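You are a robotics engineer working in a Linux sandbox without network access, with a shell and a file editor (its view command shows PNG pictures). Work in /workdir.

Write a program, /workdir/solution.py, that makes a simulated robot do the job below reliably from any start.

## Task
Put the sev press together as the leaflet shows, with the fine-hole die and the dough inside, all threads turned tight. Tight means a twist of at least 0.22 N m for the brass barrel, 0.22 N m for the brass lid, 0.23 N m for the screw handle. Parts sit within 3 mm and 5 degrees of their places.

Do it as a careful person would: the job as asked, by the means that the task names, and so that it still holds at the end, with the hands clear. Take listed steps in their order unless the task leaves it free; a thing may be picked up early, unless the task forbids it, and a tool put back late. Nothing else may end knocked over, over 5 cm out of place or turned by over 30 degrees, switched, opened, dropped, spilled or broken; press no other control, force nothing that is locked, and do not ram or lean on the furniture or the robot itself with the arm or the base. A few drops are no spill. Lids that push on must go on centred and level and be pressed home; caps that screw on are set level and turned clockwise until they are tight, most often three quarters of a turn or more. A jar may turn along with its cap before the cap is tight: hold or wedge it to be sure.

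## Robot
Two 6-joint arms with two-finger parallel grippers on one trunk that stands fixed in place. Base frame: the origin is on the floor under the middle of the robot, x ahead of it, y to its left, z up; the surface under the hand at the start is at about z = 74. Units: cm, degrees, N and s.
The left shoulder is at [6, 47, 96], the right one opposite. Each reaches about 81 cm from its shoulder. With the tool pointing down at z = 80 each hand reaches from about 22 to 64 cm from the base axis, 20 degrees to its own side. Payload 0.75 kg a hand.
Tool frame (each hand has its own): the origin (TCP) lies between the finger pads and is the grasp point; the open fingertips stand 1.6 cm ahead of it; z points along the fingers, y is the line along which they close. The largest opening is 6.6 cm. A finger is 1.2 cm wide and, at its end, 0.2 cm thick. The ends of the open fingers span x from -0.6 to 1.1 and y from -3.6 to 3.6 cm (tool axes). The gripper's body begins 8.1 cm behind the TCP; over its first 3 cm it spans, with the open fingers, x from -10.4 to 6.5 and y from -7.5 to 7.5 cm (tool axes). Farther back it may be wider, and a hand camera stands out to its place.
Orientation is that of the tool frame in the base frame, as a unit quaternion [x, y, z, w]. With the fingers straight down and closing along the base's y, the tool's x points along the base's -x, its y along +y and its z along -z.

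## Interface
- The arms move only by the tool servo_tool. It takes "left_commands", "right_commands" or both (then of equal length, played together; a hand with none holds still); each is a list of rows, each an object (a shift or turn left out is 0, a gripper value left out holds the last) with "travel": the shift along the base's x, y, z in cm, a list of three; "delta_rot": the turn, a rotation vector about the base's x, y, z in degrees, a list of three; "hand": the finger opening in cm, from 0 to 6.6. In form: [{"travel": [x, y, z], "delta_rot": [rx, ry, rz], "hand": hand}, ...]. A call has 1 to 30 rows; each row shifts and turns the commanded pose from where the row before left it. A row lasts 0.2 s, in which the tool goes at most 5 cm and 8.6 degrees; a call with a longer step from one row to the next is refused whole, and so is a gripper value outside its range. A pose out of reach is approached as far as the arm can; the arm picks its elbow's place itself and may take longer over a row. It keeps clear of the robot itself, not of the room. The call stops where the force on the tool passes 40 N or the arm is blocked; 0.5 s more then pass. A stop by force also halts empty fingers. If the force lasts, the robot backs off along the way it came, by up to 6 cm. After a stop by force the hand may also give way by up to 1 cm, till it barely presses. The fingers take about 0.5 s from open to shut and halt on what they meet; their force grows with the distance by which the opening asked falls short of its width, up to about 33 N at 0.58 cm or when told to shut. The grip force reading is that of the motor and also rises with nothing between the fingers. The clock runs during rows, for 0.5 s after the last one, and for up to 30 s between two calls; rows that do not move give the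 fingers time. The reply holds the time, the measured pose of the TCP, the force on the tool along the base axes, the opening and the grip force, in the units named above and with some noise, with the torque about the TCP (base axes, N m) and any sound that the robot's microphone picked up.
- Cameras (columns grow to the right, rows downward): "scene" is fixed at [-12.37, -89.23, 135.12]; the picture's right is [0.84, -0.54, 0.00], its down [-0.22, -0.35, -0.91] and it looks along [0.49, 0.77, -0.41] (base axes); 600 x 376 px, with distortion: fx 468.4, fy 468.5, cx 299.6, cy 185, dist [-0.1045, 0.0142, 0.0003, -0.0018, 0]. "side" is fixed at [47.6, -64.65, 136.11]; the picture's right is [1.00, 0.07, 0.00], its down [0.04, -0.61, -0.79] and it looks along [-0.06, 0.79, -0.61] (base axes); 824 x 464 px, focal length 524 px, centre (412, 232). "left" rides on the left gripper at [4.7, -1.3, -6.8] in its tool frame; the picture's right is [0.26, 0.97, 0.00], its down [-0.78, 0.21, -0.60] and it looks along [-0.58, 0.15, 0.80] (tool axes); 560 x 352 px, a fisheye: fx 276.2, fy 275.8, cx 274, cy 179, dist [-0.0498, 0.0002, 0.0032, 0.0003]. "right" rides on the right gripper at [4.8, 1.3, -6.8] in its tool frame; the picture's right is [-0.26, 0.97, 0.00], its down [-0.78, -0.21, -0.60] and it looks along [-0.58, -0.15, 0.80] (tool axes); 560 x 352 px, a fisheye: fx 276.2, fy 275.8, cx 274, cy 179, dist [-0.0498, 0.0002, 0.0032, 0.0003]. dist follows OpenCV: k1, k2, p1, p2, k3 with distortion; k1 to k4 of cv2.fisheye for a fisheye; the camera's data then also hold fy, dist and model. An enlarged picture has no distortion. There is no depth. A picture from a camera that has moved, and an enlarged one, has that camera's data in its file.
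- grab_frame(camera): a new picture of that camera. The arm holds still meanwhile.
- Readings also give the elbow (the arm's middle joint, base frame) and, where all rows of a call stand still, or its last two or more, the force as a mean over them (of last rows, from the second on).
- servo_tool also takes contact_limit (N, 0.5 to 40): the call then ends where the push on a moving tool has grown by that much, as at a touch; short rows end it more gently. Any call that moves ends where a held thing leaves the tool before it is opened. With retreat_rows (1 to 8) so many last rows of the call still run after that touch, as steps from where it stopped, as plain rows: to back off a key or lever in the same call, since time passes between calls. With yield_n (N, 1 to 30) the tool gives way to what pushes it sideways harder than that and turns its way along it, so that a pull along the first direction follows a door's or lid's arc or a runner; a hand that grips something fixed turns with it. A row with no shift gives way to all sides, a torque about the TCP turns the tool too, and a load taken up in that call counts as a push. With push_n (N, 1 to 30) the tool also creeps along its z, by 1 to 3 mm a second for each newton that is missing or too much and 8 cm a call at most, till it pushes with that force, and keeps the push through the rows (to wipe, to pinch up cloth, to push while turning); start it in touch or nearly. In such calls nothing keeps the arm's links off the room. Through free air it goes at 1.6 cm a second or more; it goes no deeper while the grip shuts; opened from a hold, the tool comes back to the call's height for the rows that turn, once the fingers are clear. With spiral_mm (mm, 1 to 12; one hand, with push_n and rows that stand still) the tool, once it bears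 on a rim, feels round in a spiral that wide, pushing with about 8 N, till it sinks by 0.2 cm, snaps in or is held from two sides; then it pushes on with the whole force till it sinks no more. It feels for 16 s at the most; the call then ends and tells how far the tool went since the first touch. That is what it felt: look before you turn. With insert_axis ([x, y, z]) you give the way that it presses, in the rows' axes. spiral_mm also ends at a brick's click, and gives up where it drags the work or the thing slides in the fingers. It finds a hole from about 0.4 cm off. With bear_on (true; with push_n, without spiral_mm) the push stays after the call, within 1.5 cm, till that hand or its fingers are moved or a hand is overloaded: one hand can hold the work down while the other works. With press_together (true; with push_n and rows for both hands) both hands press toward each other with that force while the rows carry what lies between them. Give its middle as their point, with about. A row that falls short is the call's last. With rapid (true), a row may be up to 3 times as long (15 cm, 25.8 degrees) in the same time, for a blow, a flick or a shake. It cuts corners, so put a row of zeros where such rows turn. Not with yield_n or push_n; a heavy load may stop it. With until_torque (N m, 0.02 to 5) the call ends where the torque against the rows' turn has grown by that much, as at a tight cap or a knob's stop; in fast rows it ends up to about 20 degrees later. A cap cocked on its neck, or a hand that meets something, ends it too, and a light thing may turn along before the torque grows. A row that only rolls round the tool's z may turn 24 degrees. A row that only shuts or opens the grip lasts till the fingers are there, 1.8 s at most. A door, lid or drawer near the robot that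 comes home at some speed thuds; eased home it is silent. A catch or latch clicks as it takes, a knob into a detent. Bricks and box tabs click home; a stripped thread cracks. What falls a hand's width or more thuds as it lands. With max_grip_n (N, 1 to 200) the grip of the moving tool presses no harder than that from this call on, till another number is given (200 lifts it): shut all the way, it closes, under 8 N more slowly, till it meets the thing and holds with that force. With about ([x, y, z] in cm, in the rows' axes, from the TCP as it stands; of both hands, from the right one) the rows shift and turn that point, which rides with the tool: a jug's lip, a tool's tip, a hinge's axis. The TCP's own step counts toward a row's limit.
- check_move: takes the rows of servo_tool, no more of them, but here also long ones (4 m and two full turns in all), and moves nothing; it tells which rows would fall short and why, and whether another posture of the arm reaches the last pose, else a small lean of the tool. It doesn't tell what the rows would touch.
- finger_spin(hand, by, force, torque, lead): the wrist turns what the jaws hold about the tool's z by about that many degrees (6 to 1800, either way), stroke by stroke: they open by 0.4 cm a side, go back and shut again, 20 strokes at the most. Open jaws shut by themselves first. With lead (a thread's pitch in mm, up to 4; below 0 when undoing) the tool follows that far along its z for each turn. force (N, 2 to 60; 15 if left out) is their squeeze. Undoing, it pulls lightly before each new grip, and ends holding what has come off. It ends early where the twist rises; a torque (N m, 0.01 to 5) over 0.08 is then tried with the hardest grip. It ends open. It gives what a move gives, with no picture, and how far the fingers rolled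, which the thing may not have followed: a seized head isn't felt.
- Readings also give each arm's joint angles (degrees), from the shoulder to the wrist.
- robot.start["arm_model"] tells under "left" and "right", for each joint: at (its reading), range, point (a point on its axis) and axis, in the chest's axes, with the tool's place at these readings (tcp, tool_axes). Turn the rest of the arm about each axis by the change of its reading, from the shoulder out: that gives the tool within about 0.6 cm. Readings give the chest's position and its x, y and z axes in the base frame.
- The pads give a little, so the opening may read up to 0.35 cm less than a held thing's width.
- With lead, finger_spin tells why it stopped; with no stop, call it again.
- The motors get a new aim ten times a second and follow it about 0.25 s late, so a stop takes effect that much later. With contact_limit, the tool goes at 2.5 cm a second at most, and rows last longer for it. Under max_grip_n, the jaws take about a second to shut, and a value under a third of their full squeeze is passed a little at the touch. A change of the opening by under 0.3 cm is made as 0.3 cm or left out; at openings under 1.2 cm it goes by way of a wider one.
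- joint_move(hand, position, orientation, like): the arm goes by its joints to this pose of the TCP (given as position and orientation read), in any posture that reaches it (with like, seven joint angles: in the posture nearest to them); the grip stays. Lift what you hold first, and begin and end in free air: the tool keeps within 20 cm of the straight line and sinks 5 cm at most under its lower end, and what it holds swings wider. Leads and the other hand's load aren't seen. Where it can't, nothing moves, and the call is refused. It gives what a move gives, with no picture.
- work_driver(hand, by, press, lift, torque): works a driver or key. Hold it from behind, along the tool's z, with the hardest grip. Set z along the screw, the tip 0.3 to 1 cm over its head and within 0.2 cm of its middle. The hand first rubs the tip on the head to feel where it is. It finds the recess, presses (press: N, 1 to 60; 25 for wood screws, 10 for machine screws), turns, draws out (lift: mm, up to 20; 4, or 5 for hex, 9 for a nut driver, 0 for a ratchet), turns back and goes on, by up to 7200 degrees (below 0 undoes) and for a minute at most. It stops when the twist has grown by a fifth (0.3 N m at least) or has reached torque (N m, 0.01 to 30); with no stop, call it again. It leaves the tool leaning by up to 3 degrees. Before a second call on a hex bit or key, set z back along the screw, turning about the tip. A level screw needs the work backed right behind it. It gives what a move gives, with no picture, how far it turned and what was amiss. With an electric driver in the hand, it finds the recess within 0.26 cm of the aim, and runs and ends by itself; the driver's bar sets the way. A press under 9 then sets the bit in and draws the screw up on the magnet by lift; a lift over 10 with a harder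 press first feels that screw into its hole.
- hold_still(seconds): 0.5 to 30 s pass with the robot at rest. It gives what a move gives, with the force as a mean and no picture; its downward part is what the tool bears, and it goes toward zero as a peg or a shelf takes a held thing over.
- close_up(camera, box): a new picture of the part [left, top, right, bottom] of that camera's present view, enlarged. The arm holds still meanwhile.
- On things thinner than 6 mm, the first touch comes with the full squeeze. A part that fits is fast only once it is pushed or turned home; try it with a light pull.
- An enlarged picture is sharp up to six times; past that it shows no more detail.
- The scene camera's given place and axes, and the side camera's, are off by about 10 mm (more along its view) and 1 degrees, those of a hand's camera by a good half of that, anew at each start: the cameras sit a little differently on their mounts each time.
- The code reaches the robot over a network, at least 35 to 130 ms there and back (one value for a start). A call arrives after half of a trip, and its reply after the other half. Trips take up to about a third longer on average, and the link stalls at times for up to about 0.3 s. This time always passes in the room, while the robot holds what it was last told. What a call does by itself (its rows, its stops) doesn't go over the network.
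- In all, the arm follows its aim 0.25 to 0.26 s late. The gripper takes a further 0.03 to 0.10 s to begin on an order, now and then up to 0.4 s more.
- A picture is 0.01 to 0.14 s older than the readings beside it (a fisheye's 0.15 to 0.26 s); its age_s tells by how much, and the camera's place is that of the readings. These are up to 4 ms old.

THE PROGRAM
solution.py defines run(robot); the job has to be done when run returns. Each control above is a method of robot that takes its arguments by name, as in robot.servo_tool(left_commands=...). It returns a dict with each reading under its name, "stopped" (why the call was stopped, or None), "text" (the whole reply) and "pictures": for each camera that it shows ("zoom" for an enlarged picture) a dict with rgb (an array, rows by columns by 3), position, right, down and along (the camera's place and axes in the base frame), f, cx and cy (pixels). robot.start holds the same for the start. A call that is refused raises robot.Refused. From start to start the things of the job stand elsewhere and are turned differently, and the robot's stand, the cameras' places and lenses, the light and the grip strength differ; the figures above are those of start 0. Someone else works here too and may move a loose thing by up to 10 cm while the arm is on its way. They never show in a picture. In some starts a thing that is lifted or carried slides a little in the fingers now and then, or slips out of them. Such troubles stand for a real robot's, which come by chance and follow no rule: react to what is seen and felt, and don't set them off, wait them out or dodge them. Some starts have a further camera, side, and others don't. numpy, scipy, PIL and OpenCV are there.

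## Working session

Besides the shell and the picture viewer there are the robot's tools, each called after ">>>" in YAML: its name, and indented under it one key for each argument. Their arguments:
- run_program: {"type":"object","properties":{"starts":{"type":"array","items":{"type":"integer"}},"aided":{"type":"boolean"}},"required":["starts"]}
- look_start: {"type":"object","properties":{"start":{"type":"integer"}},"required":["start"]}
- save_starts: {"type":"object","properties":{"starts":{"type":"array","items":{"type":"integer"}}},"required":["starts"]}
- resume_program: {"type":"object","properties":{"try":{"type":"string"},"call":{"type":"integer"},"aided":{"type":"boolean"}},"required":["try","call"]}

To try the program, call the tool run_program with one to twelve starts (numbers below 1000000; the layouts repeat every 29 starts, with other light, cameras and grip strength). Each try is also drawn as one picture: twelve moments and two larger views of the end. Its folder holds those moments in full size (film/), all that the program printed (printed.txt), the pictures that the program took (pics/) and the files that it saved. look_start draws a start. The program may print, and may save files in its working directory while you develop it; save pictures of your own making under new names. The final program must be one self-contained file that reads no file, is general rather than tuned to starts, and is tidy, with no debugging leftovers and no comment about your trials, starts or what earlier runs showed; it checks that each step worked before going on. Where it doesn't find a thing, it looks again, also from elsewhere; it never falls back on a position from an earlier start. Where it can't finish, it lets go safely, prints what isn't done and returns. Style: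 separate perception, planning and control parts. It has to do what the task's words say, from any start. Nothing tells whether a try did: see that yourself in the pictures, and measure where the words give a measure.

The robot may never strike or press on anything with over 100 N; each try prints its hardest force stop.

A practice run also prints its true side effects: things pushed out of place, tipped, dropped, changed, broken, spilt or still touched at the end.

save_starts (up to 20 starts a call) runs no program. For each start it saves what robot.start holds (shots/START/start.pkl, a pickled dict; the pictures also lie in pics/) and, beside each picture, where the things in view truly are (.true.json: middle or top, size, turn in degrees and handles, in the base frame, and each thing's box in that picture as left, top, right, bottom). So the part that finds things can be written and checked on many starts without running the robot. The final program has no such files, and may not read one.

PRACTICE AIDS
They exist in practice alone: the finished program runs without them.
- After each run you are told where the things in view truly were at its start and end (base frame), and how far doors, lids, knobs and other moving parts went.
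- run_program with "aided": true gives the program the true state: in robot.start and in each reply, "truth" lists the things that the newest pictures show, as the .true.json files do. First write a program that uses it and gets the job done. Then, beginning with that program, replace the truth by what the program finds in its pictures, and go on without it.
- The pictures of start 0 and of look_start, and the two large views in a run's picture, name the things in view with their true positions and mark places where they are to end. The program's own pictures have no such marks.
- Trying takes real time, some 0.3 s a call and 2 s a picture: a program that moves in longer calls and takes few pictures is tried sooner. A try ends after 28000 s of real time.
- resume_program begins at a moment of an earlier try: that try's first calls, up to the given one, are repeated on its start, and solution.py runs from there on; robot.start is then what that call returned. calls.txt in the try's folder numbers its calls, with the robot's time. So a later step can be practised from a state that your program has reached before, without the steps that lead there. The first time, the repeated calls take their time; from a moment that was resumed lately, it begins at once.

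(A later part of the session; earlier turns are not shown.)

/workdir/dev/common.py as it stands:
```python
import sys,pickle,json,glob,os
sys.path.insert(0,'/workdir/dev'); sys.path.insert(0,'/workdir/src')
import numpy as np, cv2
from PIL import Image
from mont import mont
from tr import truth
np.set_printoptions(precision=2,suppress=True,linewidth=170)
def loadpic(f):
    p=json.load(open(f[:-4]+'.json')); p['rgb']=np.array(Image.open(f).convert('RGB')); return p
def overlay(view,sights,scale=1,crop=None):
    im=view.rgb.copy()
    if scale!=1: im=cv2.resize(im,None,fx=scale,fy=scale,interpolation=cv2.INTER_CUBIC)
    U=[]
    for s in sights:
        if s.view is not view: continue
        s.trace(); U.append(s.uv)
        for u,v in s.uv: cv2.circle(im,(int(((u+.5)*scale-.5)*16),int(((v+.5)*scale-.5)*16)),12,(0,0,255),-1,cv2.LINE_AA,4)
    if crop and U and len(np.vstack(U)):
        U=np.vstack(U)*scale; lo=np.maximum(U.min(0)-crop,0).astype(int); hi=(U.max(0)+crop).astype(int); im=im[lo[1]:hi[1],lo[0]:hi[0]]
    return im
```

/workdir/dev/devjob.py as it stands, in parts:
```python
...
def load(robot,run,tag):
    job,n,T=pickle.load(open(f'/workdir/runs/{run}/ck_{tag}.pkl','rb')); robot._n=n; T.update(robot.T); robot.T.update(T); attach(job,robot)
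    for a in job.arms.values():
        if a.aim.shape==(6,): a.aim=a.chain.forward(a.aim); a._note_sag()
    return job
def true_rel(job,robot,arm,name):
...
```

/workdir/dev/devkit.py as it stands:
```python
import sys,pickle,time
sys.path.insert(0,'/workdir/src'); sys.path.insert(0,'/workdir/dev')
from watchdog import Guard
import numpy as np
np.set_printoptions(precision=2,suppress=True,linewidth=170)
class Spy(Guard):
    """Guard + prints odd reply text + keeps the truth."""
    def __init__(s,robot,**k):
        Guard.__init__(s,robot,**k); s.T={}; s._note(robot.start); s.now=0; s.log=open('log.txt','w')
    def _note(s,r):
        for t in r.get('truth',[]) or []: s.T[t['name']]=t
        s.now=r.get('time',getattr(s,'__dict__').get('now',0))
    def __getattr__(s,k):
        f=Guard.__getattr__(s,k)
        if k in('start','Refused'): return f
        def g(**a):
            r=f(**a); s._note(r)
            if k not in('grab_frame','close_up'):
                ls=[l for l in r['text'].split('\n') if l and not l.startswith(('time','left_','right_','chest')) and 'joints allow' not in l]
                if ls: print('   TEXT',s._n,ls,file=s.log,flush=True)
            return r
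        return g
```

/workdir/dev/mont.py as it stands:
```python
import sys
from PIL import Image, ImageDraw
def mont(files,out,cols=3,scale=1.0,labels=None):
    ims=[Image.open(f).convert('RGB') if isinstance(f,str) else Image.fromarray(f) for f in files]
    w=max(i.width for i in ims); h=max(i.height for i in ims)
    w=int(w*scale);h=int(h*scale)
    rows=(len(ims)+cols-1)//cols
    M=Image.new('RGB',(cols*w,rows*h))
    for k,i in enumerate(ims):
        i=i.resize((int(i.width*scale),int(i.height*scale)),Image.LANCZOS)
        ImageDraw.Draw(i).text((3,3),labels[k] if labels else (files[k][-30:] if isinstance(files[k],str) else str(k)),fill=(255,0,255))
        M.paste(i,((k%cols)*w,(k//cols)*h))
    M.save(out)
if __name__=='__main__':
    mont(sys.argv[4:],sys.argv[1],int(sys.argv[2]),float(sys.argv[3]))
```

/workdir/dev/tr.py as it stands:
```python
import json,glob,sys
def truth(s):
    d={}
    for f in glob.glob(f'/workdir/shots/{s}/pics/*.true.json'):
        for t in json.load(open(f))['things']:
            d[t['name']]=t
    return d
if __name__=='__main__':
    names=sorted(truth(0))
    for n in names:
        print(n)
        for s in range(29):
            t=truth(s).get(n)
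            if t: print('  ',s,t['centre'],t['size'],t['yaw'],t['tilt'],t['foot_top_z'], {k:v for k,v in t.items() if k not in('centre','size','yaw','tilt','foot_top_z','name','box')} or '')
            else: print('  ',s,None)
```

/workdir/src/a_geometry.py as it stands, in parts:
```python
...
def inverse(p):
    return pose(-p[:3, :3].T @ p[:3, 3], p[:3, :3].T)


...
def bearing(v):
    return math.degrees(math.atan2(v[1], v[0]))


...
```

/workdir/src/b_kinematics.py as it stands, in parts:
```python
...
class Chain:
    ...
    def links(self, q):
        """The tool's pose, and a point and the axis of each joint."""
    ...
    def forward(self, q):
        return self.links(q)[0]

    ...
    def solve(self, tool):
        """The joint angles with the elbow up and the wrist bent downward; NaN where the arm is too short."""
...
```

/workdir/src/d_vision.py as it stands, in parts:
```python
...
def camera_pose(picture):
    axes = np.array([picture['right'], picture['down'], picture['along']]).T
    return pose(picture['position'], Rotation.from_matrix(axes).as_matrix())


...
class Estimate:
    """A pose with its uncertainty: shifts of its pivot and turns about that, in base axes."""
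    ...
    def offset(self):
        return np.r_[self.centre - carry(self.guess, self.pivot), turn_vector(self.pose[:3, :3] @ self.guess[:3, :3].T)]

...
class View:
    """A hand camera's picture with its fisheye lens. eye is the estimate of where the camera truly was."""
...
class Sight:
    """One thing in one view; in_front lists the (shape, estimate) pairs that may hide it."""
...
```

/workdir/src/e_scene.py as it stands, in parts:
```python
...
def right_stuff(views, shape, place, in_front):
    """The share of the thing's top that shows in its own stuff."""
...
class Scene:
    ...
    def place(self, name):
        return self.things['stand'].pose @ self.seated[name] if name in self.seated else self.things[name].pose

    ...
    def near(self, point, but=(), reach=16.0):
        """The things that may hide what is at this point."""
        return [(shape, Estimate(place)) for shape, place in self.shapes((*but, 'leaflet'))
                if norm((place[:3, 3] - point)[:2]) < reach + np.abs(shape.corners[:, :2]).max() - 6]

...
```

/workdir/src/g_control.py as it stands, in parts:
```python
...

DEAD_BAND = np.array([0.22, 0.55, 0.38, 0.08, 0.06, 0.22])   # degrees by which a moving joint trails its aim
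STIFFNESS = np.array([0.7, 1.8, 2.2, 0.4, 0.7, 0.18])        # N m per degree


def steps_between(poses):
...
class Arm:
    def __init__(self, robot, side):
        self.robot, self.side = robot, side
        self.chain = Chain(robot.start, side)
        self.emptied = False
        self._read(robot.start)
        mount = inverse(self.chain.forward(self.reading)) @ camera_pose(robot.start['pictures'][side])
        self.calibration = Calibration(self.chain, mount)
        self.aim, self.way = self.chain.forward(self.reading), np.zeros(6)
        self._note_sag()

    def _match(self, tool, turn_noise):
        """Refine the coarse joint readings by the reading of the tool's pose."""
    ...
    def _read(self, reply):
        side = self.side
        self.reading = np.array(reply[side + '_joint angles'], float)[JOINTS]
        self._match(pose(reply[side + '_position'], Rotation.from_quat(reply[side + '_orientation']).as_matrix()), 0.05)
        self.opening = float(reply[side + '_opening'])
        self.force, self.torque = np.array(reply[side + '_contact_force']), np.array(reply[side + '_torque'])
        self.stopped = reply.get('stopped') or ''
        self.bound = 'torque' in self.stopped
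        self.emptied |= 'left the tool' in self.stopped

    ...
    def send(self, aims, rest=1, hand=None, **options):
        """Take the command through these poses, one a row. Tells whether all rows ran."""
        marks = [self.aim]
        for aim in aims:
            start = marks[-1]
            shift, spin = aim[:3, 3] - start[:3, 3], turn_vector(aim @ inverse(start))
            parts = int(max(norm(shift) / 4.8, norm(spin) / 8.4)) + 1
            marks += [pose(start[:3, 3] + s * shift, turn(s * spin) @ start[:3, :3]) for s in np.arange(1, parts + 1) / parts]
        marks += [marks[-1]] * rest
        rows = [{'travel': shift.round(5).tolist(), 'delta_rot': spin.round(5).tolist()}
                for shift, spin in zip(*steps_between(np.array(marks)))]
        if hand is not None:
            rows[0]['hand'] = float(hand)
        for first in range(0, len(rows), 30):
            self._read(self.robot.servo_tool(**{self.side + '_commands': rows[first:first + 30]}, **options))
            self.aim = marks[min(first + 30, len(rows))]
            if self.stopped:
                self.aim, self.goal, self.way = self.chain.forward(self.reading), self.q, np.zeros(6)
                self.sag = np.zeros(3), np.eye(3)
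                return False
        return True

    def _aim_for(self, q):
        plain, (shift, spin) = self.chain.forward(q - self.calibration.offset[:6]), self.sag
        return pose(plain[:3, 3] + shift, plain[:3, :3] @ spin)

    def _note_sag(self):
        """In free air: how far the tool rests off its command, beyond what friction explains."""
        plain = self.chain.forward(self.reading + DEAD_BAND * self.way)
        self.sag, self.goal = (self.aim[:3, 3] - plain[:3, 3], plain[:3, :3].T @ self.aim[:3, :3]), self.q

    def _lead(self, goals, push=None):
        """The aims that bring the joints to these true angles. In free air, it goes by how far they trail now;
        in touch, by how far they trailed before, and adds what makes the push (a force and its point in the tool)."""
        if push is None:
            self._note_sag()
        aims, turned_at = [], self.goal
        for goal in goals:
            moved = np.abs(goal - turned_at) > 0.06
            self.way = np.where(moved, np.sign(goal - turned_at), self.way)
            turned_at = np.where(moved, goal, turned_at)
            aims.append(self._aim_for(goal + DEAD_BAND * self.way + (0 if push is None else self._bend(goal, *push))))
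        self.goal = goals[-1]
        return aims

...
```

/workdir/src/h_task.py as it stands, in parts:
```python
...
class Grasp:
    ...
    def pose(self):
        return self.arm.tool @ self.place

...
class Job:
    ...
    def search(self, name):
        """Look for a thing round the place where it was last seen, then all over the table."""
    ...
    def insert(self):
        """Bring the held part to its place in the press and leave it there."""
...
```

```bash
cd /workdir; python - <<'E'
import re
p='src/g_control.py'; s=open(p).read()
s=s.replace('''STIFFNESS = np.array([0.7, 1.8, 2.2, 0.4, 0.7, 0.18])        # N m per degree
''','''STIFFNESS = np.array([0.7, 1.8, 2.2, 0.4, 0.7, 0.18])        # N m per degree
WEIGHTS = np.array([1.3, 1.3, 2.2])   # N at the elbow, the wrist and the hand that the motors leave to the joints
''')
s=s.replace('''        self._note_sag()

    def _match''','''        self._note_drift()

    def _match''')
s=s.replace('''        self.bound = 'torque' in self.stopped
''','''        self.bound, self.short = 'torque' in self.stopped, 'out of reach' in reply.get('text', '')
''')
s=s.replace('''            if self.stopped:
                self.aim, self.goal, self.way = self.chain.forward(self.reading), self.q, np.zeros(6)
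                self.sag = np.zeros(3), np.eye(3)
                return False
''','''            if self.stopped or (self.short and 'until_torque' in options):
                self.goal, self.way, self.drift = self.q, np.zeros(6), (np.zeros(3), np.eye(3))
                self.aim = self.chain.forward(self.reading) if self.stopped else self._aim_for(self.q)
                return False
''')
a=s.index('    def _aim_for'); b=s.index('    def _lead')
s=s[:a]+'''    def _command(self, q):
        """The command under which the joints, sagging under the arm's weight, rest at these true angles."""
        tool, points, axes = self.chain.links(q)
        loads = np.array([points[2], points[3], (points[3] + tool[:3, 3]) / 2])
        levers = (np.cross(loads[:, None] - points, -Z) * axes).sum(-1) / 100
        return self.chain.forward(q - self.calibration.offset[:6] - WEIGHTS @ levers / STIFFNESS)

    def _aim_for(self, q):
        plain, (shift, spin) = self._command(q), self.drift
        return pose(plain[:3, 3] + shift, plain[:3, :3] @ spin)

    def _note_drift(self):
        """In free air: how far the aim is off the tool, beyond what weight and friction explain."""
        plain = self._command(self.q + DEAD_BAND * self.way)
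        self.drift, self.goal = (self.aim[:3, 3] - plain[:3, 3], plain[:3, :3].T @ self.aim[:3, :3]), self.q

'''+s[b:]
s=s.replace('_note_sag','_note_drift').replace('[0.22, 0.55, 0.38, 0.08, 0.06, 0.22]','[0.26, 0.53, 0.38, 0.1, 0.08, 0.24]')
open(p,'w').write(s)
p='dev/devjob.py'; s=open(p).read()
s=s.replace("        if a.aim.shape==(6,): a.aim=a.chain.forward(a.aim); a._note_sag()\n","        a._note_drift(); a.short=False\n")
open(p,'w').write(s)
E
cat > dev/offv.py <<'E'
from common import *
from devjob import *
def ck(run,tag):
    return pickle.load(open(f'/workdir/runs/{run}/ck_{tag}.pkl','rb'))[0]
def view(job,f,opening=6.6):
    h=f[:-4].split('_')[-1]; p=loadpic(f); c=job.arms[h].calibration; q=c.chain.solve(camera_pose(p)@inverse(c.mount))
    v=View(p,c,q,opening); v.side=h; v.file=f; return v
def views(job,run,opening={}):
    fs=sorted(glob.glob(f'/workdir/runs/{run}/pics/*.png'),key=lambda f:int(os.path.basename(f).split('_')[0]))
    return [view(job,f,opening.get(f[:-4].split('_')[-1],6.6)) for f in fs if f[:-4].split('_')[-1] in job.arms]
def at(job,run,call,opening=6.6):
    """the view taken in this call"""
    L=[l.split() for l in open(f'/workdir/runs/{run}/calls.txt')]
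    k=sum(1 for l in L if l and l[0].isdigit() and int(l[0])<=call and 'grab_frame' in l)
    fs=sorted(glob.glob(f'/workdir/runs/{run}/pics/*.png'),key=lambda f:int(os.path.basename(f).split('_')[0]))
    fs=[f for f in fs if int(os.path.basename(f).split('_')[0])>0]
    return view(job,fs[k-1],opening)
COL=np.array([(0,0,0),(90,160,140),(200,200,200),(200,150,90),(255,255,150),(255,180,0),(255,0,0),(120,50,0)],np.uint8)
E
ls runs/032_start0/pics | head -5; ls runs/032_start0/pics | wc -l; grep -c grab runs/032_start0/calls.txt
cat > dev/t1.py <<'E'
from offv import *
ims=[]
for run,tag,c,op in (('032_start0','dish',49,2.4),('032_start0','barrel',182,6.6),('032_start9','barrel',182,6.6)):
    job=ck(run,tag); v=at(job,run,c,op); sc=job.scene; sh=KINDS[tag].shape
    print(right_stuff([v],sh,sc.place(tag),[]),right_stuff([v],sh,sc.place(tag),sc.near(sc.place(tag)[:3,3],[tag])))
    ims+=[overlay(v,[Sight(v,sh,Estimate(sc.place(tag)))]),COL[v.stuffs]]
mont(ims,'/tmp/m.jpg',2,0.7)
E
timeout 200 python dev/t1.py
```

```text
000_left.json
000_left.png
000_right.json
000_right.png
000_scene.json
378
185
0.0 0.0
0.13131313131313133 0.13131313131313133
0.07035175879396985 0.07035175879396985
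```

View /tmp/m.jpg

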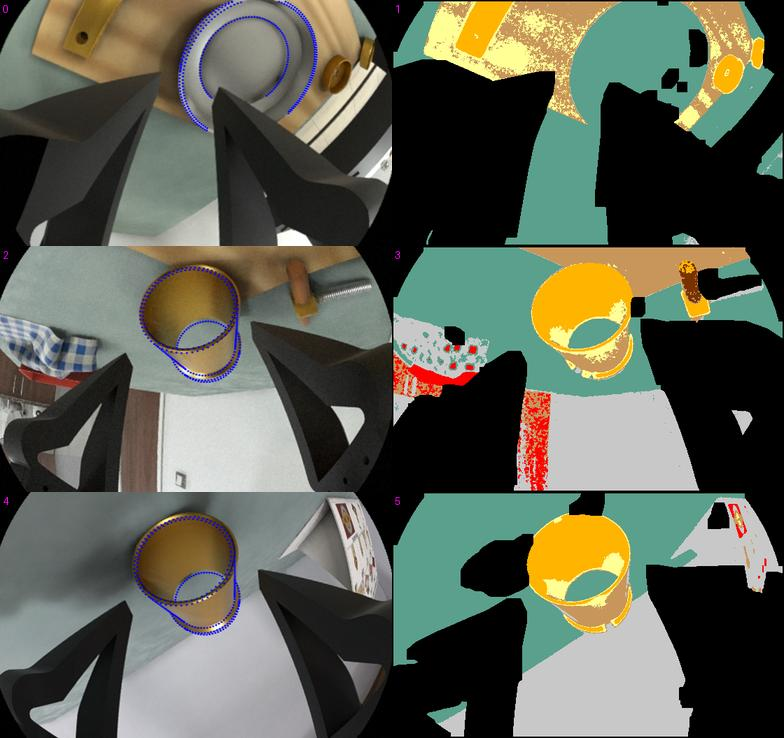

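```bash
cd /workdir; cat > dev/sl.py <<'E'
"""compact log view: sl.py run part"""
import sys,re
run,part=sys.argv[1:3]; on=False; line=''
for l in open(f'/workdir/runs/{run}/log.txt'):
    l=l.rstrip(); w=l.split()
    if w[0]=='CK': on=w[1]==part or part=='all'; on and print('\n'+l,end=''); continue
    if not on: continue
    g=lambda k:(re.search(k+r'=(\[[^\]]*\]|\([^)]*\)|\S+)',l) or [0,''])[1]
    e=re.search(r'err \[([^\]]*)\] truetilt (\d+)',l); sq=lambda s:re.sub(r'\s+',' ',s).strip()
    t=re.search(r' tilt ([\d.]+)',l)
    E=f' e[{sq(e[1])}] t{float(t[1]):.0f}/{e[2]}' if e else ''
    if w[0]=='TEXT':
        if 'out of reach' in l: print(' !reach',end='')
        elif 'torque' not in l: print(' !'+l[10:70],end='')
    elif w[1]=='stroke': print(f"\n{w[0]} S {g('side')[0]}{g('tilt')} {g('arc')}:",end='')
    elif w[1]=='screwed': print(f" ({g('score')} dz{e[1].split()[2] if e else ''})",end='')
    elif w[1]=='twist': print(f" {float(g('went')):.0f}{'*'*(g('stop')=='True')}",end='')
    elif w[1]=='gripped': print(f" g{g('opening')}",end='')
    elif w[1] in('at','lined'): pass
    elif w[1] in('lowered','wiggled','put'): print(f" {w[1][:3]}{g('height')}",end='')
    elif w[1] in('check','held','press'): print(f" {w[0] if w[1]!='press' else ''}{w[1][0]}{g('score')}{E if w[1]!='held' or 'inh' in sys.argv else ''}",end='')
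    elif w[1]=='inspect': print(f"\n{w[0]} insp {g('score')} off{sq(g('off'))} lean{g('lean')}{E}",end='')
    else: print('\n'+l[:110],end='')
print()
E
for a in "032_start2 barrel" "032_start25 barrel" "032_start14 lid" "032_start25 lid"; do python dev/sl.py $a | cut -c1-330; done
```

```text
CK barrel call 168 t 270.2
168 move side=right tilt=60 hop=False cost=3.59 174c0.29 e[-0.17 -0.62 -0.02] t93/94
174 PRINT Trying again: the barrel is not where it was.
189 search what=barrel point=[ 44.13 -34.95] found=['barrel']
189 move side=right tilt=75 hop=False cost=4.05 192c0.61 e[-0.32 -0.25 0.04] t93/94 195c0.51 e[-0.17 -0.23 0.14] t93/94 g5.51 203h0.57 208h0.53 p0.53 e[-0.08 -0.1 0.11] t1/1 210h0.52 p0.54 e[-0.11 0.01 0.11] t0/1 214h0.51 p0.54 e[-0.29 0.1 0.09] t0/1 low0.66 wig-0.00
226 PRINT Trying again: the barrel is not in its place.
237 insp (0.54, 0.57) off[ 0.01 -0.01 -0.02] lean0.27 e[-0.11 -0. -0.] t0/0
237 S r0 300: (0.58 dz-0.) g5.58 196 !reach !reach 3 -0 !reach -20 !reach 121
254 S r0 300: (0.57 dz-0.02) g5.47 195 !reach !reach 3 1 !reach -16 !reach 116
273 S r0 300: (0.55 dz-0.15) g5.58 196 !reach !reach 2* 45 57
290 S r0 300: !reach (0.56 dz-0.17) g5.51 196 !reach 3 !reach 84 0 -0 -0 0 -0 -0 0 -0 0
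328 S r0 300: (0.59 dz-0.19) g5.58 195 !reach !reach 3 !reach -0 -0 63 0 0 -0 !reach -17 !reach 55
359 S r0 300: (0.57 dz-0.32) g5.58 195 !reach 2* 45 58
376 PRINT The barrel turns on past the end of its thread.
376 tight turns=4.94
378 insp (0.43, 0.69) off[ 0.94 -0.52 -0.01] lean7.54 e[0. 0.01 -0.05] t0/0
380 insp (0.57, 0.59) off[ 0.01 0.03 -0.02] lean0.08 e[-0.01 0. -0.05] t0/0

CK barrel call 212 t 350.9
212 move side=right tilt=36 hop=False cost=2.58
213 PRINT Trying again: the right arm found no way.
230 search what=barrel point=[ 59.03 -22.43] found=['barrel']
230 move side=right tilt=48 hop=False cost=2.79 233c0.06 e[0.07 -0.1 -0.04] t91/90
233 PRINT Trying again: the barrel is not where it was.
250 search what=barrel point=[ 59.01 -22.48] found=['barrel']
250 move side=right tilt=60 hop=False cost=2.98 253c0.39 e[0.09 -0.08 -0.13] t89/90 256c0.20 e[0.09 -0.08 -0.13] t89/90 g5.50 260h0.48 268h0.50 p0.64 e[-0.06 -0.06 -0.04] t1/1 270h0.51 p0.59 e[-0.04 0.05 0.06] t1/1 273h0.50 p0.59 e[-0.12 0. 0.05] t1/1 low0.08
286 insp (0.58, 0.59) off[ 0.02 0.02 -0. ] lean0.25 e[-0. -0.02 -0.] t0/0
286 S l0 300: (0.55 dz-0.) g5.54 195 !reach 2 !reach 83 0 0 -0 -0 0 0 0 0 -0
320 S l0 300: (0.56 dz-0.02) g5.57 196 !reach !reach 2 !reach 87 0 0 0 -0 0 -0 -0 0 0
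356 S l0 300: (0.58 dz-0.14) g5.47 195 !reach 102
370 S l0 300: (0.58 dz-0.16) g5.57 195 !reach !reach 4 4 !reach -48 !reach 144
389 S l0 300: (0.55 dz-0.18) g5.52 195 !reach !reach 4 !reach 90 0 0 -0 -0 0 0 -0 -0 0
421 S l0 300: (0.59 dz-0.21) g5.50 195 !reach 1 !reach 84 0 0 -0 -0 0 0 -0 0 0
455 PRINT The barrel turns on past the end of its thread.
455 tight turns=4.82
457 insp (0.59, 0.61) off[ 0.01 -0.01 -0.02] lean0.22 e[-0.1 -0.07 -0.05] t0/0

CK lid call 627 t 1028.7
627 move side=right tilt=12 hop=False cost=0.50 630c0.63 e[0.07 0.1 -0.04] t0/0 634c0.66 e[0.13 0.12 0.02] t0/0 g2.91 645h0.69 649h0.68 p0.75 e[-0.01 0.05 0.] t1/0 652h0.66 p0.74 e[0.03 0.07 -0.04] t0/1 655h0.66 p0.75 e[-0.03 0.08 -0.06] t0/1 low0.31 wig-0.07
670 insp (0.54, 0.59) off[ 0.14 -0.07 -0.23] lean1.40 e[-0.01 0.11 -0.02] t0/0
670 S r0 300: (0.23 dz-0.02)
674 PRINT Trying again: the press is not where it was.
682 S r0 300: (0.66 dz-0.02) g2.93 196 !reach 0 !reach 0 0 80 0 0 -0 0 0 0 0
714 S r0 300: (0.62 dz-0.04) g2.91 195 !reach 1 0 !reach -10 !reach 112
738 S r0 300: (0.55 dz-0.16) g2.94 196 !reach !reach 5 2 !reach -36 !reach 133
755 S r0 300: (0.53 dz-0.28) g2.93 196 !reach -0 0 !reach -27 !reach 129
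773 S r0 300: (0.41 dz-0.31) g2.93 195 0 !reach 0 0 0 0 0 0 0 0 0 0
793 S r0 300: (0.55 dz-0.29) g2.94 195 !reach 0 !reach 0 104
810 PRINT The lid turns on past the end of its thread.
810 tight turns=4.64
813 insp (0.59, 0.62) off[0.01 0. 0.01] lean0.06 e[-0.01 0.12 -0.07] t0/0

CK lid call 599 t 986.5
599 move side=right tilt=12 hop=False cost=0.92 603c0.66 e[0.04 -0.05 -0.02] t0/0 606c0.63 e[0.05 -0.06 0.01] t0/0 g2.98 611h0.72 616h0.60 p0.68 e[-0.12 -0.01 -0.16] t0/0 623h0.64 p0.69 e[-0.15 -0.21 -0.14] t1/1 632h0.62 p0.68 e[-0.07 -0.1 -0.18] t0/0 low-0.08
641 insp (0.67, 0.7) off[-0.06 -0.01 0.11] lean1.29 e[-0.01 -0. -0.02] t0/0
641 S r-24 130: (0.66 dz-0.02) g2.94 122 !reach 4
655 S r-24 140: !reach (0.40 dz-0.07) g2.94 122 0 0 0 0 0 0 0 0 0 0 0
679 S r-24 130: (0.67 dz-0.02) g2.98 122 0 0 !reach 0 0 0 0 0 0 0 0 0
699 S r-24 130: (0.70 dz-0.07) g2.94 122 -0 -0 -0 -0 -0 -0 0 0 0 0 0
719 S r-36 150: !reach (0.65 dz-0.13) g2.96 103 -0 -0 0 0 0 0 0 0 0 0 0
746 S r-24 140: !reach (0.68 dz-0.07) g2.94 122 0 0 !reach 0 0 0 0 0 0 0 0 0
766 S r-24 140: !reach (0.32 dz-0.12)
768 PRINT Trying again: the press is not where it was. !reach
777 S l0 300: (0.63 dz-0.12) g2.96 !reach 144 !reach 0 0 0 0 0 0 0 0 !reach 0 0 0
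798 S l-12 180: (0.57 dz-0.18) g2.96 151 0 0 !reach 0 0 0 0 0 0 0 0 0
821 S l0 300: (0.60 dz-0.14) g2.91 195 !reach !reach 3 !reach 83 0 0 0 -0 0 0 0 -0 0
860 S l0 300: (0.62 dz-0.26) g2.98 195 !reach 105
872 PRINT The lid turns on past the end of its thread.
872 tight turns=4.42
875 insp (0.68, 0.7) off[ 0.01 -0. 0. ] lean0.05 e[0.02 -0.09 0.03] t0/0
```

```bash
cd /workdir; for s in 0 2 9 14 19 25; do echo "== $s"; grep " inspect " runs/032_start$s/log.txt | sed -E 's/ at \[[^]]*\] tilt [0-9.]+//; s/score=//; s/  +/ /g; s/\| err.*\]//' | awk '{s=$0; if (s ~ /None/ || 1) print}' | python -c "
import sys,re
for l in sys.stdin:
    m=re.search(r'off=\[([^\]]*)\] lean=([\d.]+)',l)
    if not m or max(abs(float(x)) for x in m[1].split())>0.18 or float(m[2])>2.5: print(l.strip()[:120])
"; done
```

```text
== 0
341 inspect (np.float64(0.42), 0.52) off=[-0.09 -0.15 -0.42] lean=0.44 barrel  truetilt 0
343 inspect (0.48, 0.62) off=[-0. -0.04 -0.35] lean=0.40 barrel  truetilt 0
345 inspect (np.float64(0.39), 0.55) off=[ 0. -0.01 -0.33] lean=0.92 barrel  truetilt 0
== 2
166 inspect (np.float64(0.34), np.float64(0.58)) off=[ 0.26 -0.14 0.43] lean=19.59 die  truetilt 0
378 inspect (0.43, 0.69) off=[ 0.94 -0.52 -0.01] lean=7.54 barrel  truetilt 0
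719 inspect (0.52, 0.58) off=[ 0.17 -0.27 -0.49] lean=1.11 lid  truetilt 0
721 inspect (0.58, 0.61) off=[-0.01 -0.18 -0.24] lean=1.31 lid  truetilt 0
== 9
174 inspect (0.48, 0.63) off=[ 0.21 0.05 -0.04] lean=4.29 die  truetilt 0
176 inspect (0.5, 0.62) off=[0.09 0.28 0.04] lean=2.40 die  truetilt 0
178 inspect (0.5, 0.53) off=[ 0.12 0.16 -0.03] lean=2.83 die  truetilt 0
236 inspect (0.5, 0.61) off=[-0.01 0.01 0.27] lean=1.43 barrel  truetilt 0
420 inspect (0.65, 0.74) off=[-0.03 0.05 0.13] lean=6.10 piston  truetilt 0
471 inspect (0.55, 0.61) off=[-0.04 0.04 0.24] lean=1.17 lid  truetilt 0
589 inspect (0.55, 0.63) off=[-0.11 0.06 0.29] lean=1.56 lid  truetilt 0
== 14
295 inspect (0.62, 0.66) off=[ 0.03 -0.13 0.27] lean=6.73 die  truetilt 0
375 inspect (0.54, 0.6) off=[ 0.07 -0.13 -0.31] lean=0.45 barrel  truetilt 0
670 inspect (0.54, 0.59) off=[ 0.14 -0.07 -0.23] lean=1.40 lid  truetilt 0
910 inspect (np.float64(0.69), 0.74) off=[ 0.02 -0.28 -0.09] lean=1.39 handle  truetilt 0 yawerr -0.0
== 19
286 inspect (0.51, 0.59) off=[0.32 0.17 0.41] lean=5.69 die  truetilt 0
288 inspect (0.47, 0.61) off=[-0.01 0.29 0.05] lean=2.64 die  truetilt 0
290 inspect (0.5, 0.55) off=[0.43 0.09 0.32] lean=2.34 die  truetilt 0
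341 inspect (0.45, 0.6) off=[-0. -0.21 -0.5 ] lean=0.83 die  truetilt 0
343 inspect (0.48, 0.61) off=[-0. 0.35 0.09] lean=2.07 die  truetilt 0
345 inspect (np.float64(0.08), np.float64(0.33)) off=[ 0.22 -0.16 0.53] lean=23.26 die  truetilt 0
464 inspect (0.46, 0.51) off=[ 0.08 -0.12 -0.33] lean=0.16 barrel  truetilt 0
886 inspect (0.51, 0.7) off=[-0.1 0.07 0.32] lean=1.67 piston  truetilt 0
888 inspect (0.57, 0.67) off=[-0.06 0.06 0.21] lean=1.88 piston  truetilt 0
1193 inspect (0.55, 0.62) off=[ 0.02 -0.06 -0.19] lean=2.13 lid  truetilt 0
1642 inspect (np.float64(0.21), np.float64(0.21)) off=None lean=None handle  truetilt 0 yawerr -37.3
1644 inspect (np.float64(0.22), np.float64(0.21)) off=None lean=None handle  truetilt 0 yawerr -37.3
1646 inspect (np.float64(0.27), np.float64(0.3)) off=None lean=None handle  truetilt 0 yawerr -37.3
1711 inspect (np.float64(0.22), np.float64(0.24)) off=None lean=None handle  truetilt 0 yawerr -19.5
1713 inspect (np.float64(0.18), np.float64(0.22)) off=None lean=None handle  truetilt 0 yawerr -19.5
1715 inspect (np.float64(0.29), np.float64(0.29)) off=None lean=None handle  truetilt 0 yawerr -19.5
1744 inspect (np.float64(0.21), np.float64(0.22)) off=None lean=None handle  truetilt 0 yawerr -25.7
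1746 inspect (np.float64(0.21), np.float64(0.21)) off=None lean=None handle  truetilt 0 yawerr -25.7
1748 inspect (np.float64(0.26), np.float64(0.28)) off=None lean=None handle  truetilt 0 yawerr -25.7
1781 inspect (np.float64(0.21), np.float64(0.23)) off=None lean=None handle  truetilt 0 yawerr -30.4
1783 inspect (np.float64(0.2), np.float64(0.22)) off=None lean=None handle  truetilt 0 yawerr -30.4
1785 inspect (np.float64(0.25), np.float64(0.28)) off=None lean=None handle  truetilt 0 yawerr -30.4
1818 inspect (np.float64(0.21), np.float64(0.21)) off=None lean=None handle  truetilt 0 yawerr -34.0
1820 inspect (np.float64(0.27), np.float64(0.27)) off=None lean=None handle  truetilt 0 yawerr -34.0
== 25
149 inspect (0.6, 0.63) off=[-0.24 -0.09 -0.18] lean=1.63 yoke  truetilt 0 yawerr 0.0
210 inspect (0.53, 0.63) off=[0.22 0.05 0.26] lean=7.03 die  truetilt 0
597 inspect (0.63, 0.71) off=[-0.12 -0.06 0.33] lean=0.55 piston  truetilt 0
```

```bash
cd /workdir; python - <<'E'
import sys; sys.path.insert(0,'dev')
from common import *
fs=['032_start0/ov0343*','032_start9/ov0174*','032_start9/ov0420*','032_start19/ov1642*','032_start2/ov0719*','032_start2/ov0378*']
ims=[]
for f in fs:
    im=np.array(Image.open(glob.glob('runs/'+f)[0])); b=(im[...,2].astype(int)-im[...,0]>120)&(im[...,1]<90); y,x=np.nonzero(b); cx,cy=int(np.median(x)),int(np.median(y))
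    x0=np.clip(cx-280,0,1120-560); y0=np.clip(cy-220,0,704-440); ims.append(im[y0:y0+440,x0:x0+560])
mont(ims,'/tmp/m.jpg',3,1)
E
cat dev/hf3.py; sed -n '/^class Lathe/,$p' src/a_geometry.py
```

```text
from hf import *
import time
def held_fit(own,n,extra=[],stand=None):
    p0=own.tool@inverse(g.hold.tool); rng=np.random.default_rng(0); res=[]
    for k in range(n):
        held=Estimate(p0,[.15,.15,.25,4,4,8],3.5*Z,p0[:3,:3])
        if k: held.step(rng.multivariate_normal(np.zeros(6),held.covariance))
        S=[Sight(own,HANDLE,held)]+[Sight(v,HANDLE,held,[(sc.press(),stand),(FING,Estimate(own.tool))]) for v in extra]; fit(S,20); res.append((agreement(S),held))
    return sorted(res,key=lambda r:-r[0])
for own,oth in((3,[1,2]),(4,[5]),(6,[7])):
    t=time.time(); R=held_fit(V[own],10); t=time.time()-t
    print([round(r[0],2) for r in R],t)
    _,stand,P=joint(V[own],[V[i] for i in oth],HANDLE,1,R[0][1].pose)
    def pr(tag,h,stand): print(own,tag,'tip',h.pose[:3,3]-carry(stand.pose,17.2*Z),'axis',h.pose[:3,2],round(angle(h.pose[:3,2],Z),1),'c',carry(h.pose,3.9*Z)-stand.pose[:3,3],'stand',carry(stand.pose,17.2*Z))
    pr('own handle, joint stand',R[0][1],stand)
    s2=Estimate(sc.place('stand'),[.3,.3,.08,.15,.15,1.5],8*Z); fit([Sight(V[own],sc.press(),s2,[(HANDLE,R[0][1])])],6); pr('own both',R[0][1],s2)
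    pr('joint',held_fit(V[own],10,[V[i] for i in oth],stand)[0][1],stand)
    d=inverse(V[own].tool)@R[0][1].pose@g.hold.tool; print('   inhand',carry(d,g.hold.pinch)-g.hold.pinch,turn_vector(d))
print(ck('026_start24','over').scene.place('stand')[:3,3])
class Lathe:
    """A solid of revolution about z. A corner of the profile is (radius, height); the rims are the
    indices of the corners that show as an edge."""

    def __init__(self, profile, rims, stuff='brass'):
        self.profile, self.rims, self.stuff = np.array(profile, float), rims, stuff
        r, z = self.profile[:, 0].max(), self.profile[:, 1]
        self.corners = np.array(list(itertools.product((-r, r), (-r, r), (z.min(), z.max()))))

    def skin(self):
        dense = np.vstack([np.linspace(a, b, int(norm(b - a) / 1.5) + 2) for a, b in zip(self.profile, self.profile[1:])])
        return np.array([r * heading(a) + z * Z for r, z in np.unique(dense, axis=0) for a in range(0, 360, 30 if r > 1 else 90)])

    def edges(self, eye, step):
        """Points and tangents of the rims and of the outline as seen from the eye."""
        points, tangents = [np.zeros((0, 3))], [np.zeros((0, 3))]
        for r, z in self.profile[list(self.rims)]:
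            a = np.linspace(0, 2 * np.pi, max(12, int(2 * np.pi * r / step)), endpoint=False)
            points.append(np.c_[r * np.cos(a), r * np.sin(a), np.full(len(a), z)])
            tangents.append(np.c_[-np.sin(a), np.cos(a), np.zeros(len(a))])
        reach, toward = math.hypot(eye[0], eye[1]) + 1e-9, math.atan2(eye[1], eye[0])
        for (r0, z0), (r1, z1) in zip(self.profile[:-1], self.profile[1:]):
            if z1 - z0 < 0.3:
                continue
            cosine = (r0 + (r1 - r0) / (z1 - z0) * (eye[2] - z0)) / reach
            if abs(cosine) >= 1:
                continue
            count = max(2, int((z1 - z0) / step))
            share = ((np.arange(count) + 0.5) / count)[:, None]
            for a in (toward + math.acos(cosine), toward - math.acos(cosine)):
                start = np.array([r0 * math.cos(a), r0 * math.sin(a), z0])
                end = np.array([r1 * math.cos(a), r1 * math.sin(a), z1])
                points.append(start + share * (end - start))
                tangents.append(np.tile(unit(end - start), (count, 1)))
        return np.vstack(points), np.vstack(tangents)

    def hit(self, o, d):
        """The multiple of each ray d from o at which it first meets the solid (inf if never)."""
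        dz = np.where(np.abs(d[:, 2]) < 1e-9, 1e-9, d[:, 2])
        flat, mixed = d[:, 0] ** 2 + d[:, 1] ** 2, o[0] * d[:, 0] + o[1] * d[:, 1]
        base = o[0] ** 2 + o[1] ** 2
        best = np.full(len(d), np.inf)
        for (r0, z0), (r1, z1) in zip(self.profile[:-1], self.profile[1:]):
            if abs(z1 - z0) < 1e-6:
                t = (z0 - o[2]) / dz
                r2 = base + 2 * t * mixed + t * t * flat
                on = (t > 0) & (r2 >= min(r0, r1) ** 2) & (r2 <= max(r0, r1) ** 2)
                best = np.where(on, np.minimum(best, t), best)
                continue
            slope = (r1 - r0) / (z1 - z0)
            at_eye = r0 + slope * (o[2] - z0)
            a = flat - (slope * dz) ** 2
            a = np.where(np.abs(a) < 1e-12, 1e-12, a)
            b = mixed - at_eye * slope * dz
            square = b * b - a * (base - at_eye ** 2)
            root = np.sqrt(np.maximum(square, 0))
            for t in ((-b - root) / a, (-b + root) / a):
                z = o[2] + t * dz
                on = (square > 0) & (t > 0) & (z >= min(z0, z1)) & (z <= max(z0, z1))
                best = np.where(on, np.minimum(best, t), best)
        return best


class Block:
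    """A box between two corners."""

    def __init__(self, low, high, stuff='brass'):
        self.low, self.high = np.array(low, float), np.array(high, float)
        self.stuff = stuff
        self.corners = np.array(list(itertools.product(*zip(low, high))), float)

    def skin(self):
        return self.edges(None, 1.0)[0]

    def edges(self, eye, step):
        points, tangents = [], []
        for k in range(3):
            i, j = (k + 1) % 3, (k + 2) % 3
            count = max(2, int((self.high[k] - self.low[k]) / step))
            for a in (self.low[i], self.high[i]):
                for b in (self.low[j], self.high[j]):
                    line = np.zeros((count, 3))
                    line[:, i], line[:, j] = a, b
                    line[:, k] = self.low[k] + (np.arange(count) + 0.5) / count * (self.high[k] - self.low[k])
                    points.append(line)
                    tangents.append(np.tile(np.eye(3)[k], (count, 1)))
        return np.vstack(points), np.vstack(tangents)

    def hit(self, eye, rays):
        d = np.where(np.abs(rays) < 1e-9, 1e-9, rays)
        a, b = (self.low - eye) / d, (self.high - eye) / d
        enter, leave = np.minimum(a, b).max(1), np.maximum(a, b).min(1)
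        return np.where((enter < leave) & (enter > 0), enter, np.inf)


class Moved:
    """A solid put at a pose."""

    def __init__(self, solid, place):
        self.solid, self.place, self.back, self.stuff = solid, place, inverse(place), solid.stuff
        self.corners = carry(place, solid.corners)

    def skin(self):
        return carry(self.place, self.solid.skin())

    def edges(self, eye, step):
        points, tangents = self.solid.edges(carry(self.back, eye), step)
        return carry(self.place, points), tangents @ self.place[:3, :3].T

    def hit(self, eye, rays):
        return self.solid.hit(carry(self.back, eye), rays @ self.place[:3, :3])


class Shape:
    """A rigid thing made of solids."""

    def __init__(self, *solids):
        self.solids = solids
        self.corners = np.vstack([solid.corners for solid in solids])
        self.skin = np.vstack([solid.skin() for solid in solids])

    def hit(self, eye, rays):
        return np.min([solid.hit(eye, rays) for solid in self.solids], axis=0)

    def heights(self, place, ground, side=1):
        """Where each solid's top (with side -1, its underside) lies over these points; NaN beside it."""
        eye = place[:3, 3] + side * 3000 * Z
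        rays = np.c_[ground.reshape(-1, 2), np.full(ground[..., 0].size, place[2, 3])] - eye
        shares = np.array([solid.hit(carry(inverse(place), eye), rays @ place[:3, :3]) for solid in self.solids])
        return (eye[2] + np.where(np.isinf(shares), np.nan, shares) * rays[:, 2]).reshape(-1, *ground.shape[:-1])

    def hides(self, eye, points, margin=0.15):
        rays = points - eye
        return (1 - self.hit(eye, rays)) * np.linalg.norm(rays, axis=1) > margin

    def edges(self, eye, step):
        """Points and tangents of the edges that can be seen from the eye."""
        found = [solid.edges(eye, step) for solid in self.solids]
        points, tangents = np.vstack([f[0] for f in found]), np.vstack([f[1] for f in found])
        seen = ~self.hides(eye, points)
        return points[seen], tangents[seen]
```

View /tmp/m.jpg

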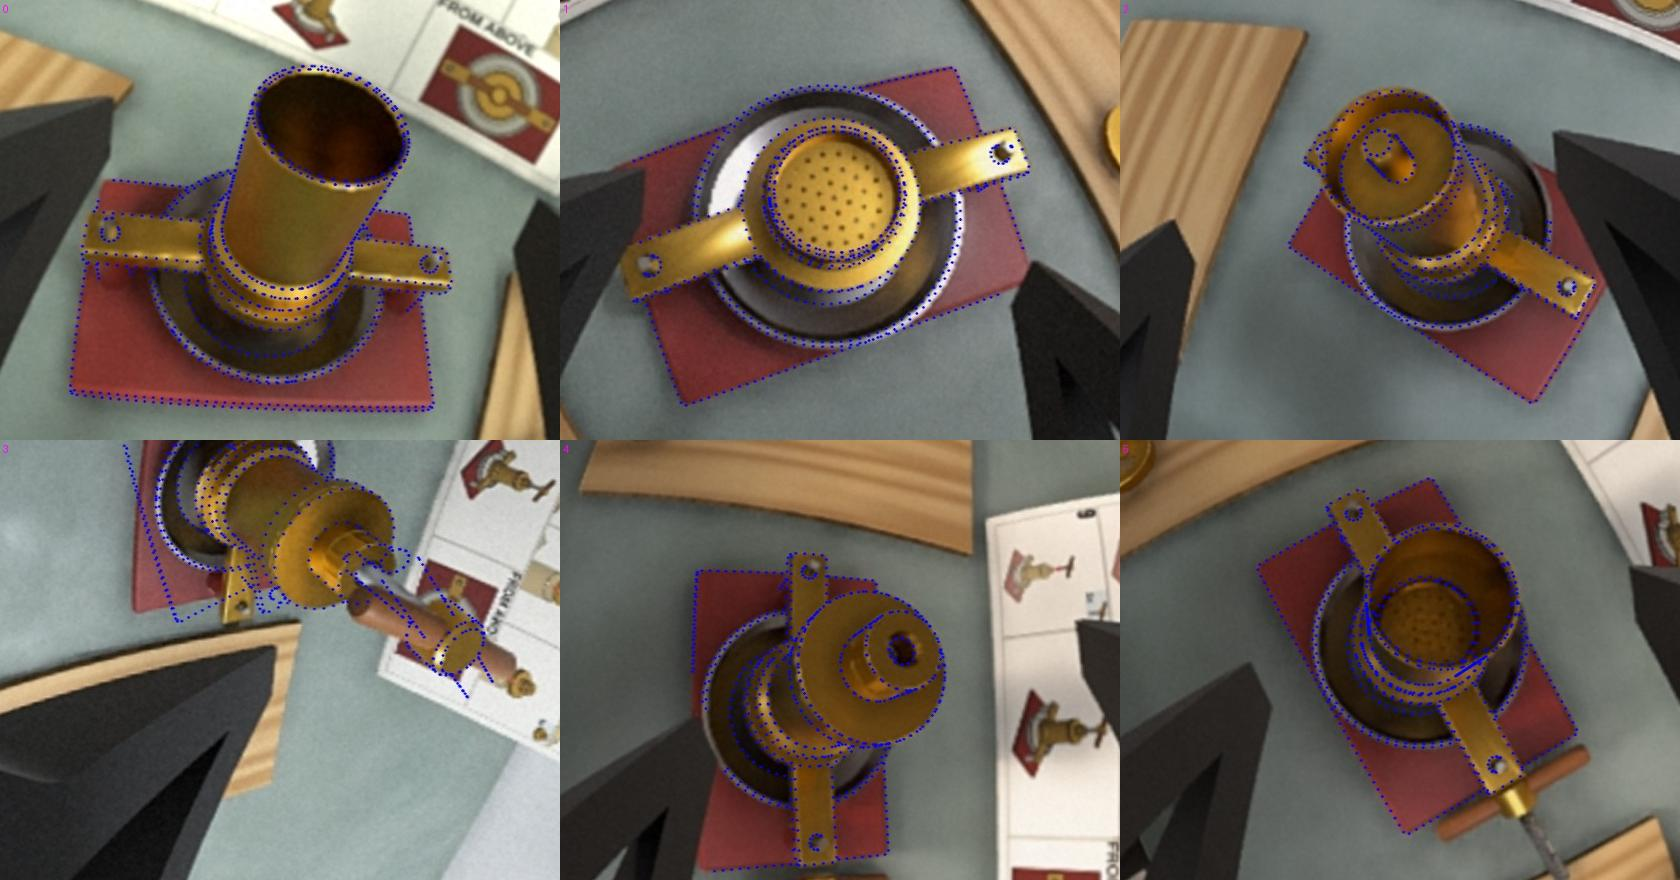

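```bash
cd /workdir; python dev/sl.py 032_start19 handle | cut -c1-200 | awk 'NR<=6 || NR>24' | head -50; ls runs/032_start19 | grep -v -E "^ov|^views"; grep -o -E "press stand middle[^;]*;" runs/032_start19/*.txt | head
```

```text
CK handle call 1193 t 1765.7
1193 move side=right tilt=66 hop=False cost=3.73 1196c0.59 e[-0.05 -0.06 0.11] t91/90 1199c0.56 e[-0.17 -0.1 -0.15] t91/90 g0.90 1205h0.62 1211h0.67 p0.53 e[-0.1 -0.13 0.07] t0/1 1215h0.68 p0.55 e[-0.
1231 insp (np.float64(0.68) off[-0.01 -0.01 0. ] lean0.01 e[-0.07 -0.01 -0.05] t0/0
1231 S l-48 70: (0.60 dz-0.05) g2.26 70 (0.69 dz0.01)
1248 S r-72 40: (0.64 dz0.01) g2.29 40 (0.54 dz-0.01)
1508 S r-48 80: (0.55 dz-0.) g2.29 80* (0.55 dz-0.05)
1520 S l-48 70: (0.53 dz-0.05) g2.26 45 25 (0.58 dz0.01)
1534 S l-48 20: (0.68 dz0.01) g2.26 20 (0.68 dz0.)
1545 S r-48 80: (0.55 dz0.) g2.26 63* 17 (0.59 dz-0.04)
1562 S r-48 20: (0.67 dz-0.04) g2.26 20 (0.56 dz-0.05)
1579 S l-48 80: (0.60 dz-0.05) g2.29 45 35 !reach (0.68 dz0.)
1593 S r-48 80: (0.54 dz0.) g2.26 80 !08 ['stopped in row 1 (right hand): the held thing left the  (0.60 dz-0.04)
1611 S r-48 20: (0.62 dz-0.04) g2.26 15* (0.55 dz-0.05)
1623 S l-48 70: (0.59 dz-0.05) g2.26 42* 1* (0.50 dz-0.08)
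1639 tight turns=4.13
1642 insp (np.float64(0.21) offNone leanNone e[-0. -0.02 -0.05] t0/0
1644 insp (np.float64(0.22) offNone leanNone e[0.01 -0.02 -0.05] t0/0
1646 insp (np.float64(0.27) offNone leanNone e[-0.01 -0. -0.05] t0/0
1646 PRINT Trying again: the handle is not seen to be down.
1657 S l-48 20: (0.51 dz-0.05) g2.29 0* 19 (0.51 dz-0.06)
1677 S r-72 40: (0.52 dz-0.06)
1681 PRINT Trying again: the handle could not be reached.
1691 S l-48 60: (0.60 dz-0.06) g2.29 10* 11* 1* (0.52 dz-0.07)
1708 tight turns=4.11
1711 insp (np.float64(0.22) offNone leanNone e[0.01 -0.02 -0.05] t0/0
1713 insp (np.float64(0.18) offNone leanNone e[0.02 0.01 -0.05] t0/0
1715 insp (np.float64(0.29) offNone leanNone e[0. 0.01 -0.05] t0/0
1715 PRINT Trying again: the handle is not seen to be down.
1725 S l-48 40: (0.51 dz-0.05) g2.29 2* 3* 1* (0.51 dz-0.05)
1741 tight turns=4.02
1744 insp (np.float64(0.21) offNone leanNone e[0.02 -0.01 -0.05] t0/0
1746 insp (np.float64(0.21) offNone leanNone e[0.02 -0. -0.05] t0/0
1748 insp (np.float64(0.26) offNone leanNone e[0.01 0. -0.05] t0/0
1748 PRINT Trying again: the handle is not seen to be down.
1758 S l-48 30: (0.47 dz-0.05) g2.29 2* 2* 1* (0.49 dz-0.05)
1778 tight turns=4.01
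1781 insp (np.float64(0.21) offNone leanNone e[0. -0.01 -0.05] t0/0
1783 insp (np.float64(0.2) offNone leanNone e[-0.01 -0.01 -0.05] t0/0
1785 insp (np.float64(0.25) offNone leanNone e[-0.01 -0.01 -0.05] t0/0
1785 PRINT Trying again: the handle is not seen to be down.
1795 S l-48 30: (0.53 dz-0.05) g2.29 0* 2* 1* (0.50 dz-0.05)
1815 tight turns=4.01
1818 insp (np.float64(0.21) offNone leanNone e[-0.01 -0.03 -0.05] t0/0
1820 insp (np.float64(0.27) offNone leanNone e[0. 0.03 -0.05] t0/0
1822 insp (np.float64(0.36) off[-0. -0.01 0.01] lean0.05 e[0.01 0. -0.05] t0/0
1823 PRINT The press is put together.
calls.txt
ck_barrel.pkl
ck_die.pkl
ck_dish.pkl
ck_dough.pkl
ck_handle.pkl
ck_lid.pkl
ck_piston.pkl
ck_yoke.pkl
film
film.png
log.txt
pics
printed.txt
solution.py
```

```bash
cd /workdir
python - <<'E'
import pickle,sys,glob
sys.path.insert(0,'/workdir/dev')
from offv import *
for t in ('dish','dough','handle'):
    job,n,T=pickle.load(open(f'runs/032_start19/ck_{t}.pkl','rb')); print(t,T['press stand']['centre'],T['press stand']['yaw'],bearing(job.scene.place('stand')[:3,0]))
fs=sorted(glob.glob('runs/032_start19/film/*')); print([os.path.basename(f) for f in fs])
mont([fs[0],fs[-3],fs[-2],fs[-1]],'/tmp/m.jpg',2,0.8)
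E
```

```text
dish [56.0, -0.4, 77.2] -87.0 93.00606017391334
dough [56.0, -0.4, 77.2] -87.0 93.18297722737833
handle [55.9, -0.5, 77.2] -87.0 92.66138225653086
['00_0s.png', '01_53s.png', '02_139s.png', '03_280s.png', '04_438s.png', '05_671s.png', '06_921s.png', '07_1141s.png', '08_1404s.png', '09_1912s.png', '10_2352s.png', '11_2780s.png']
```

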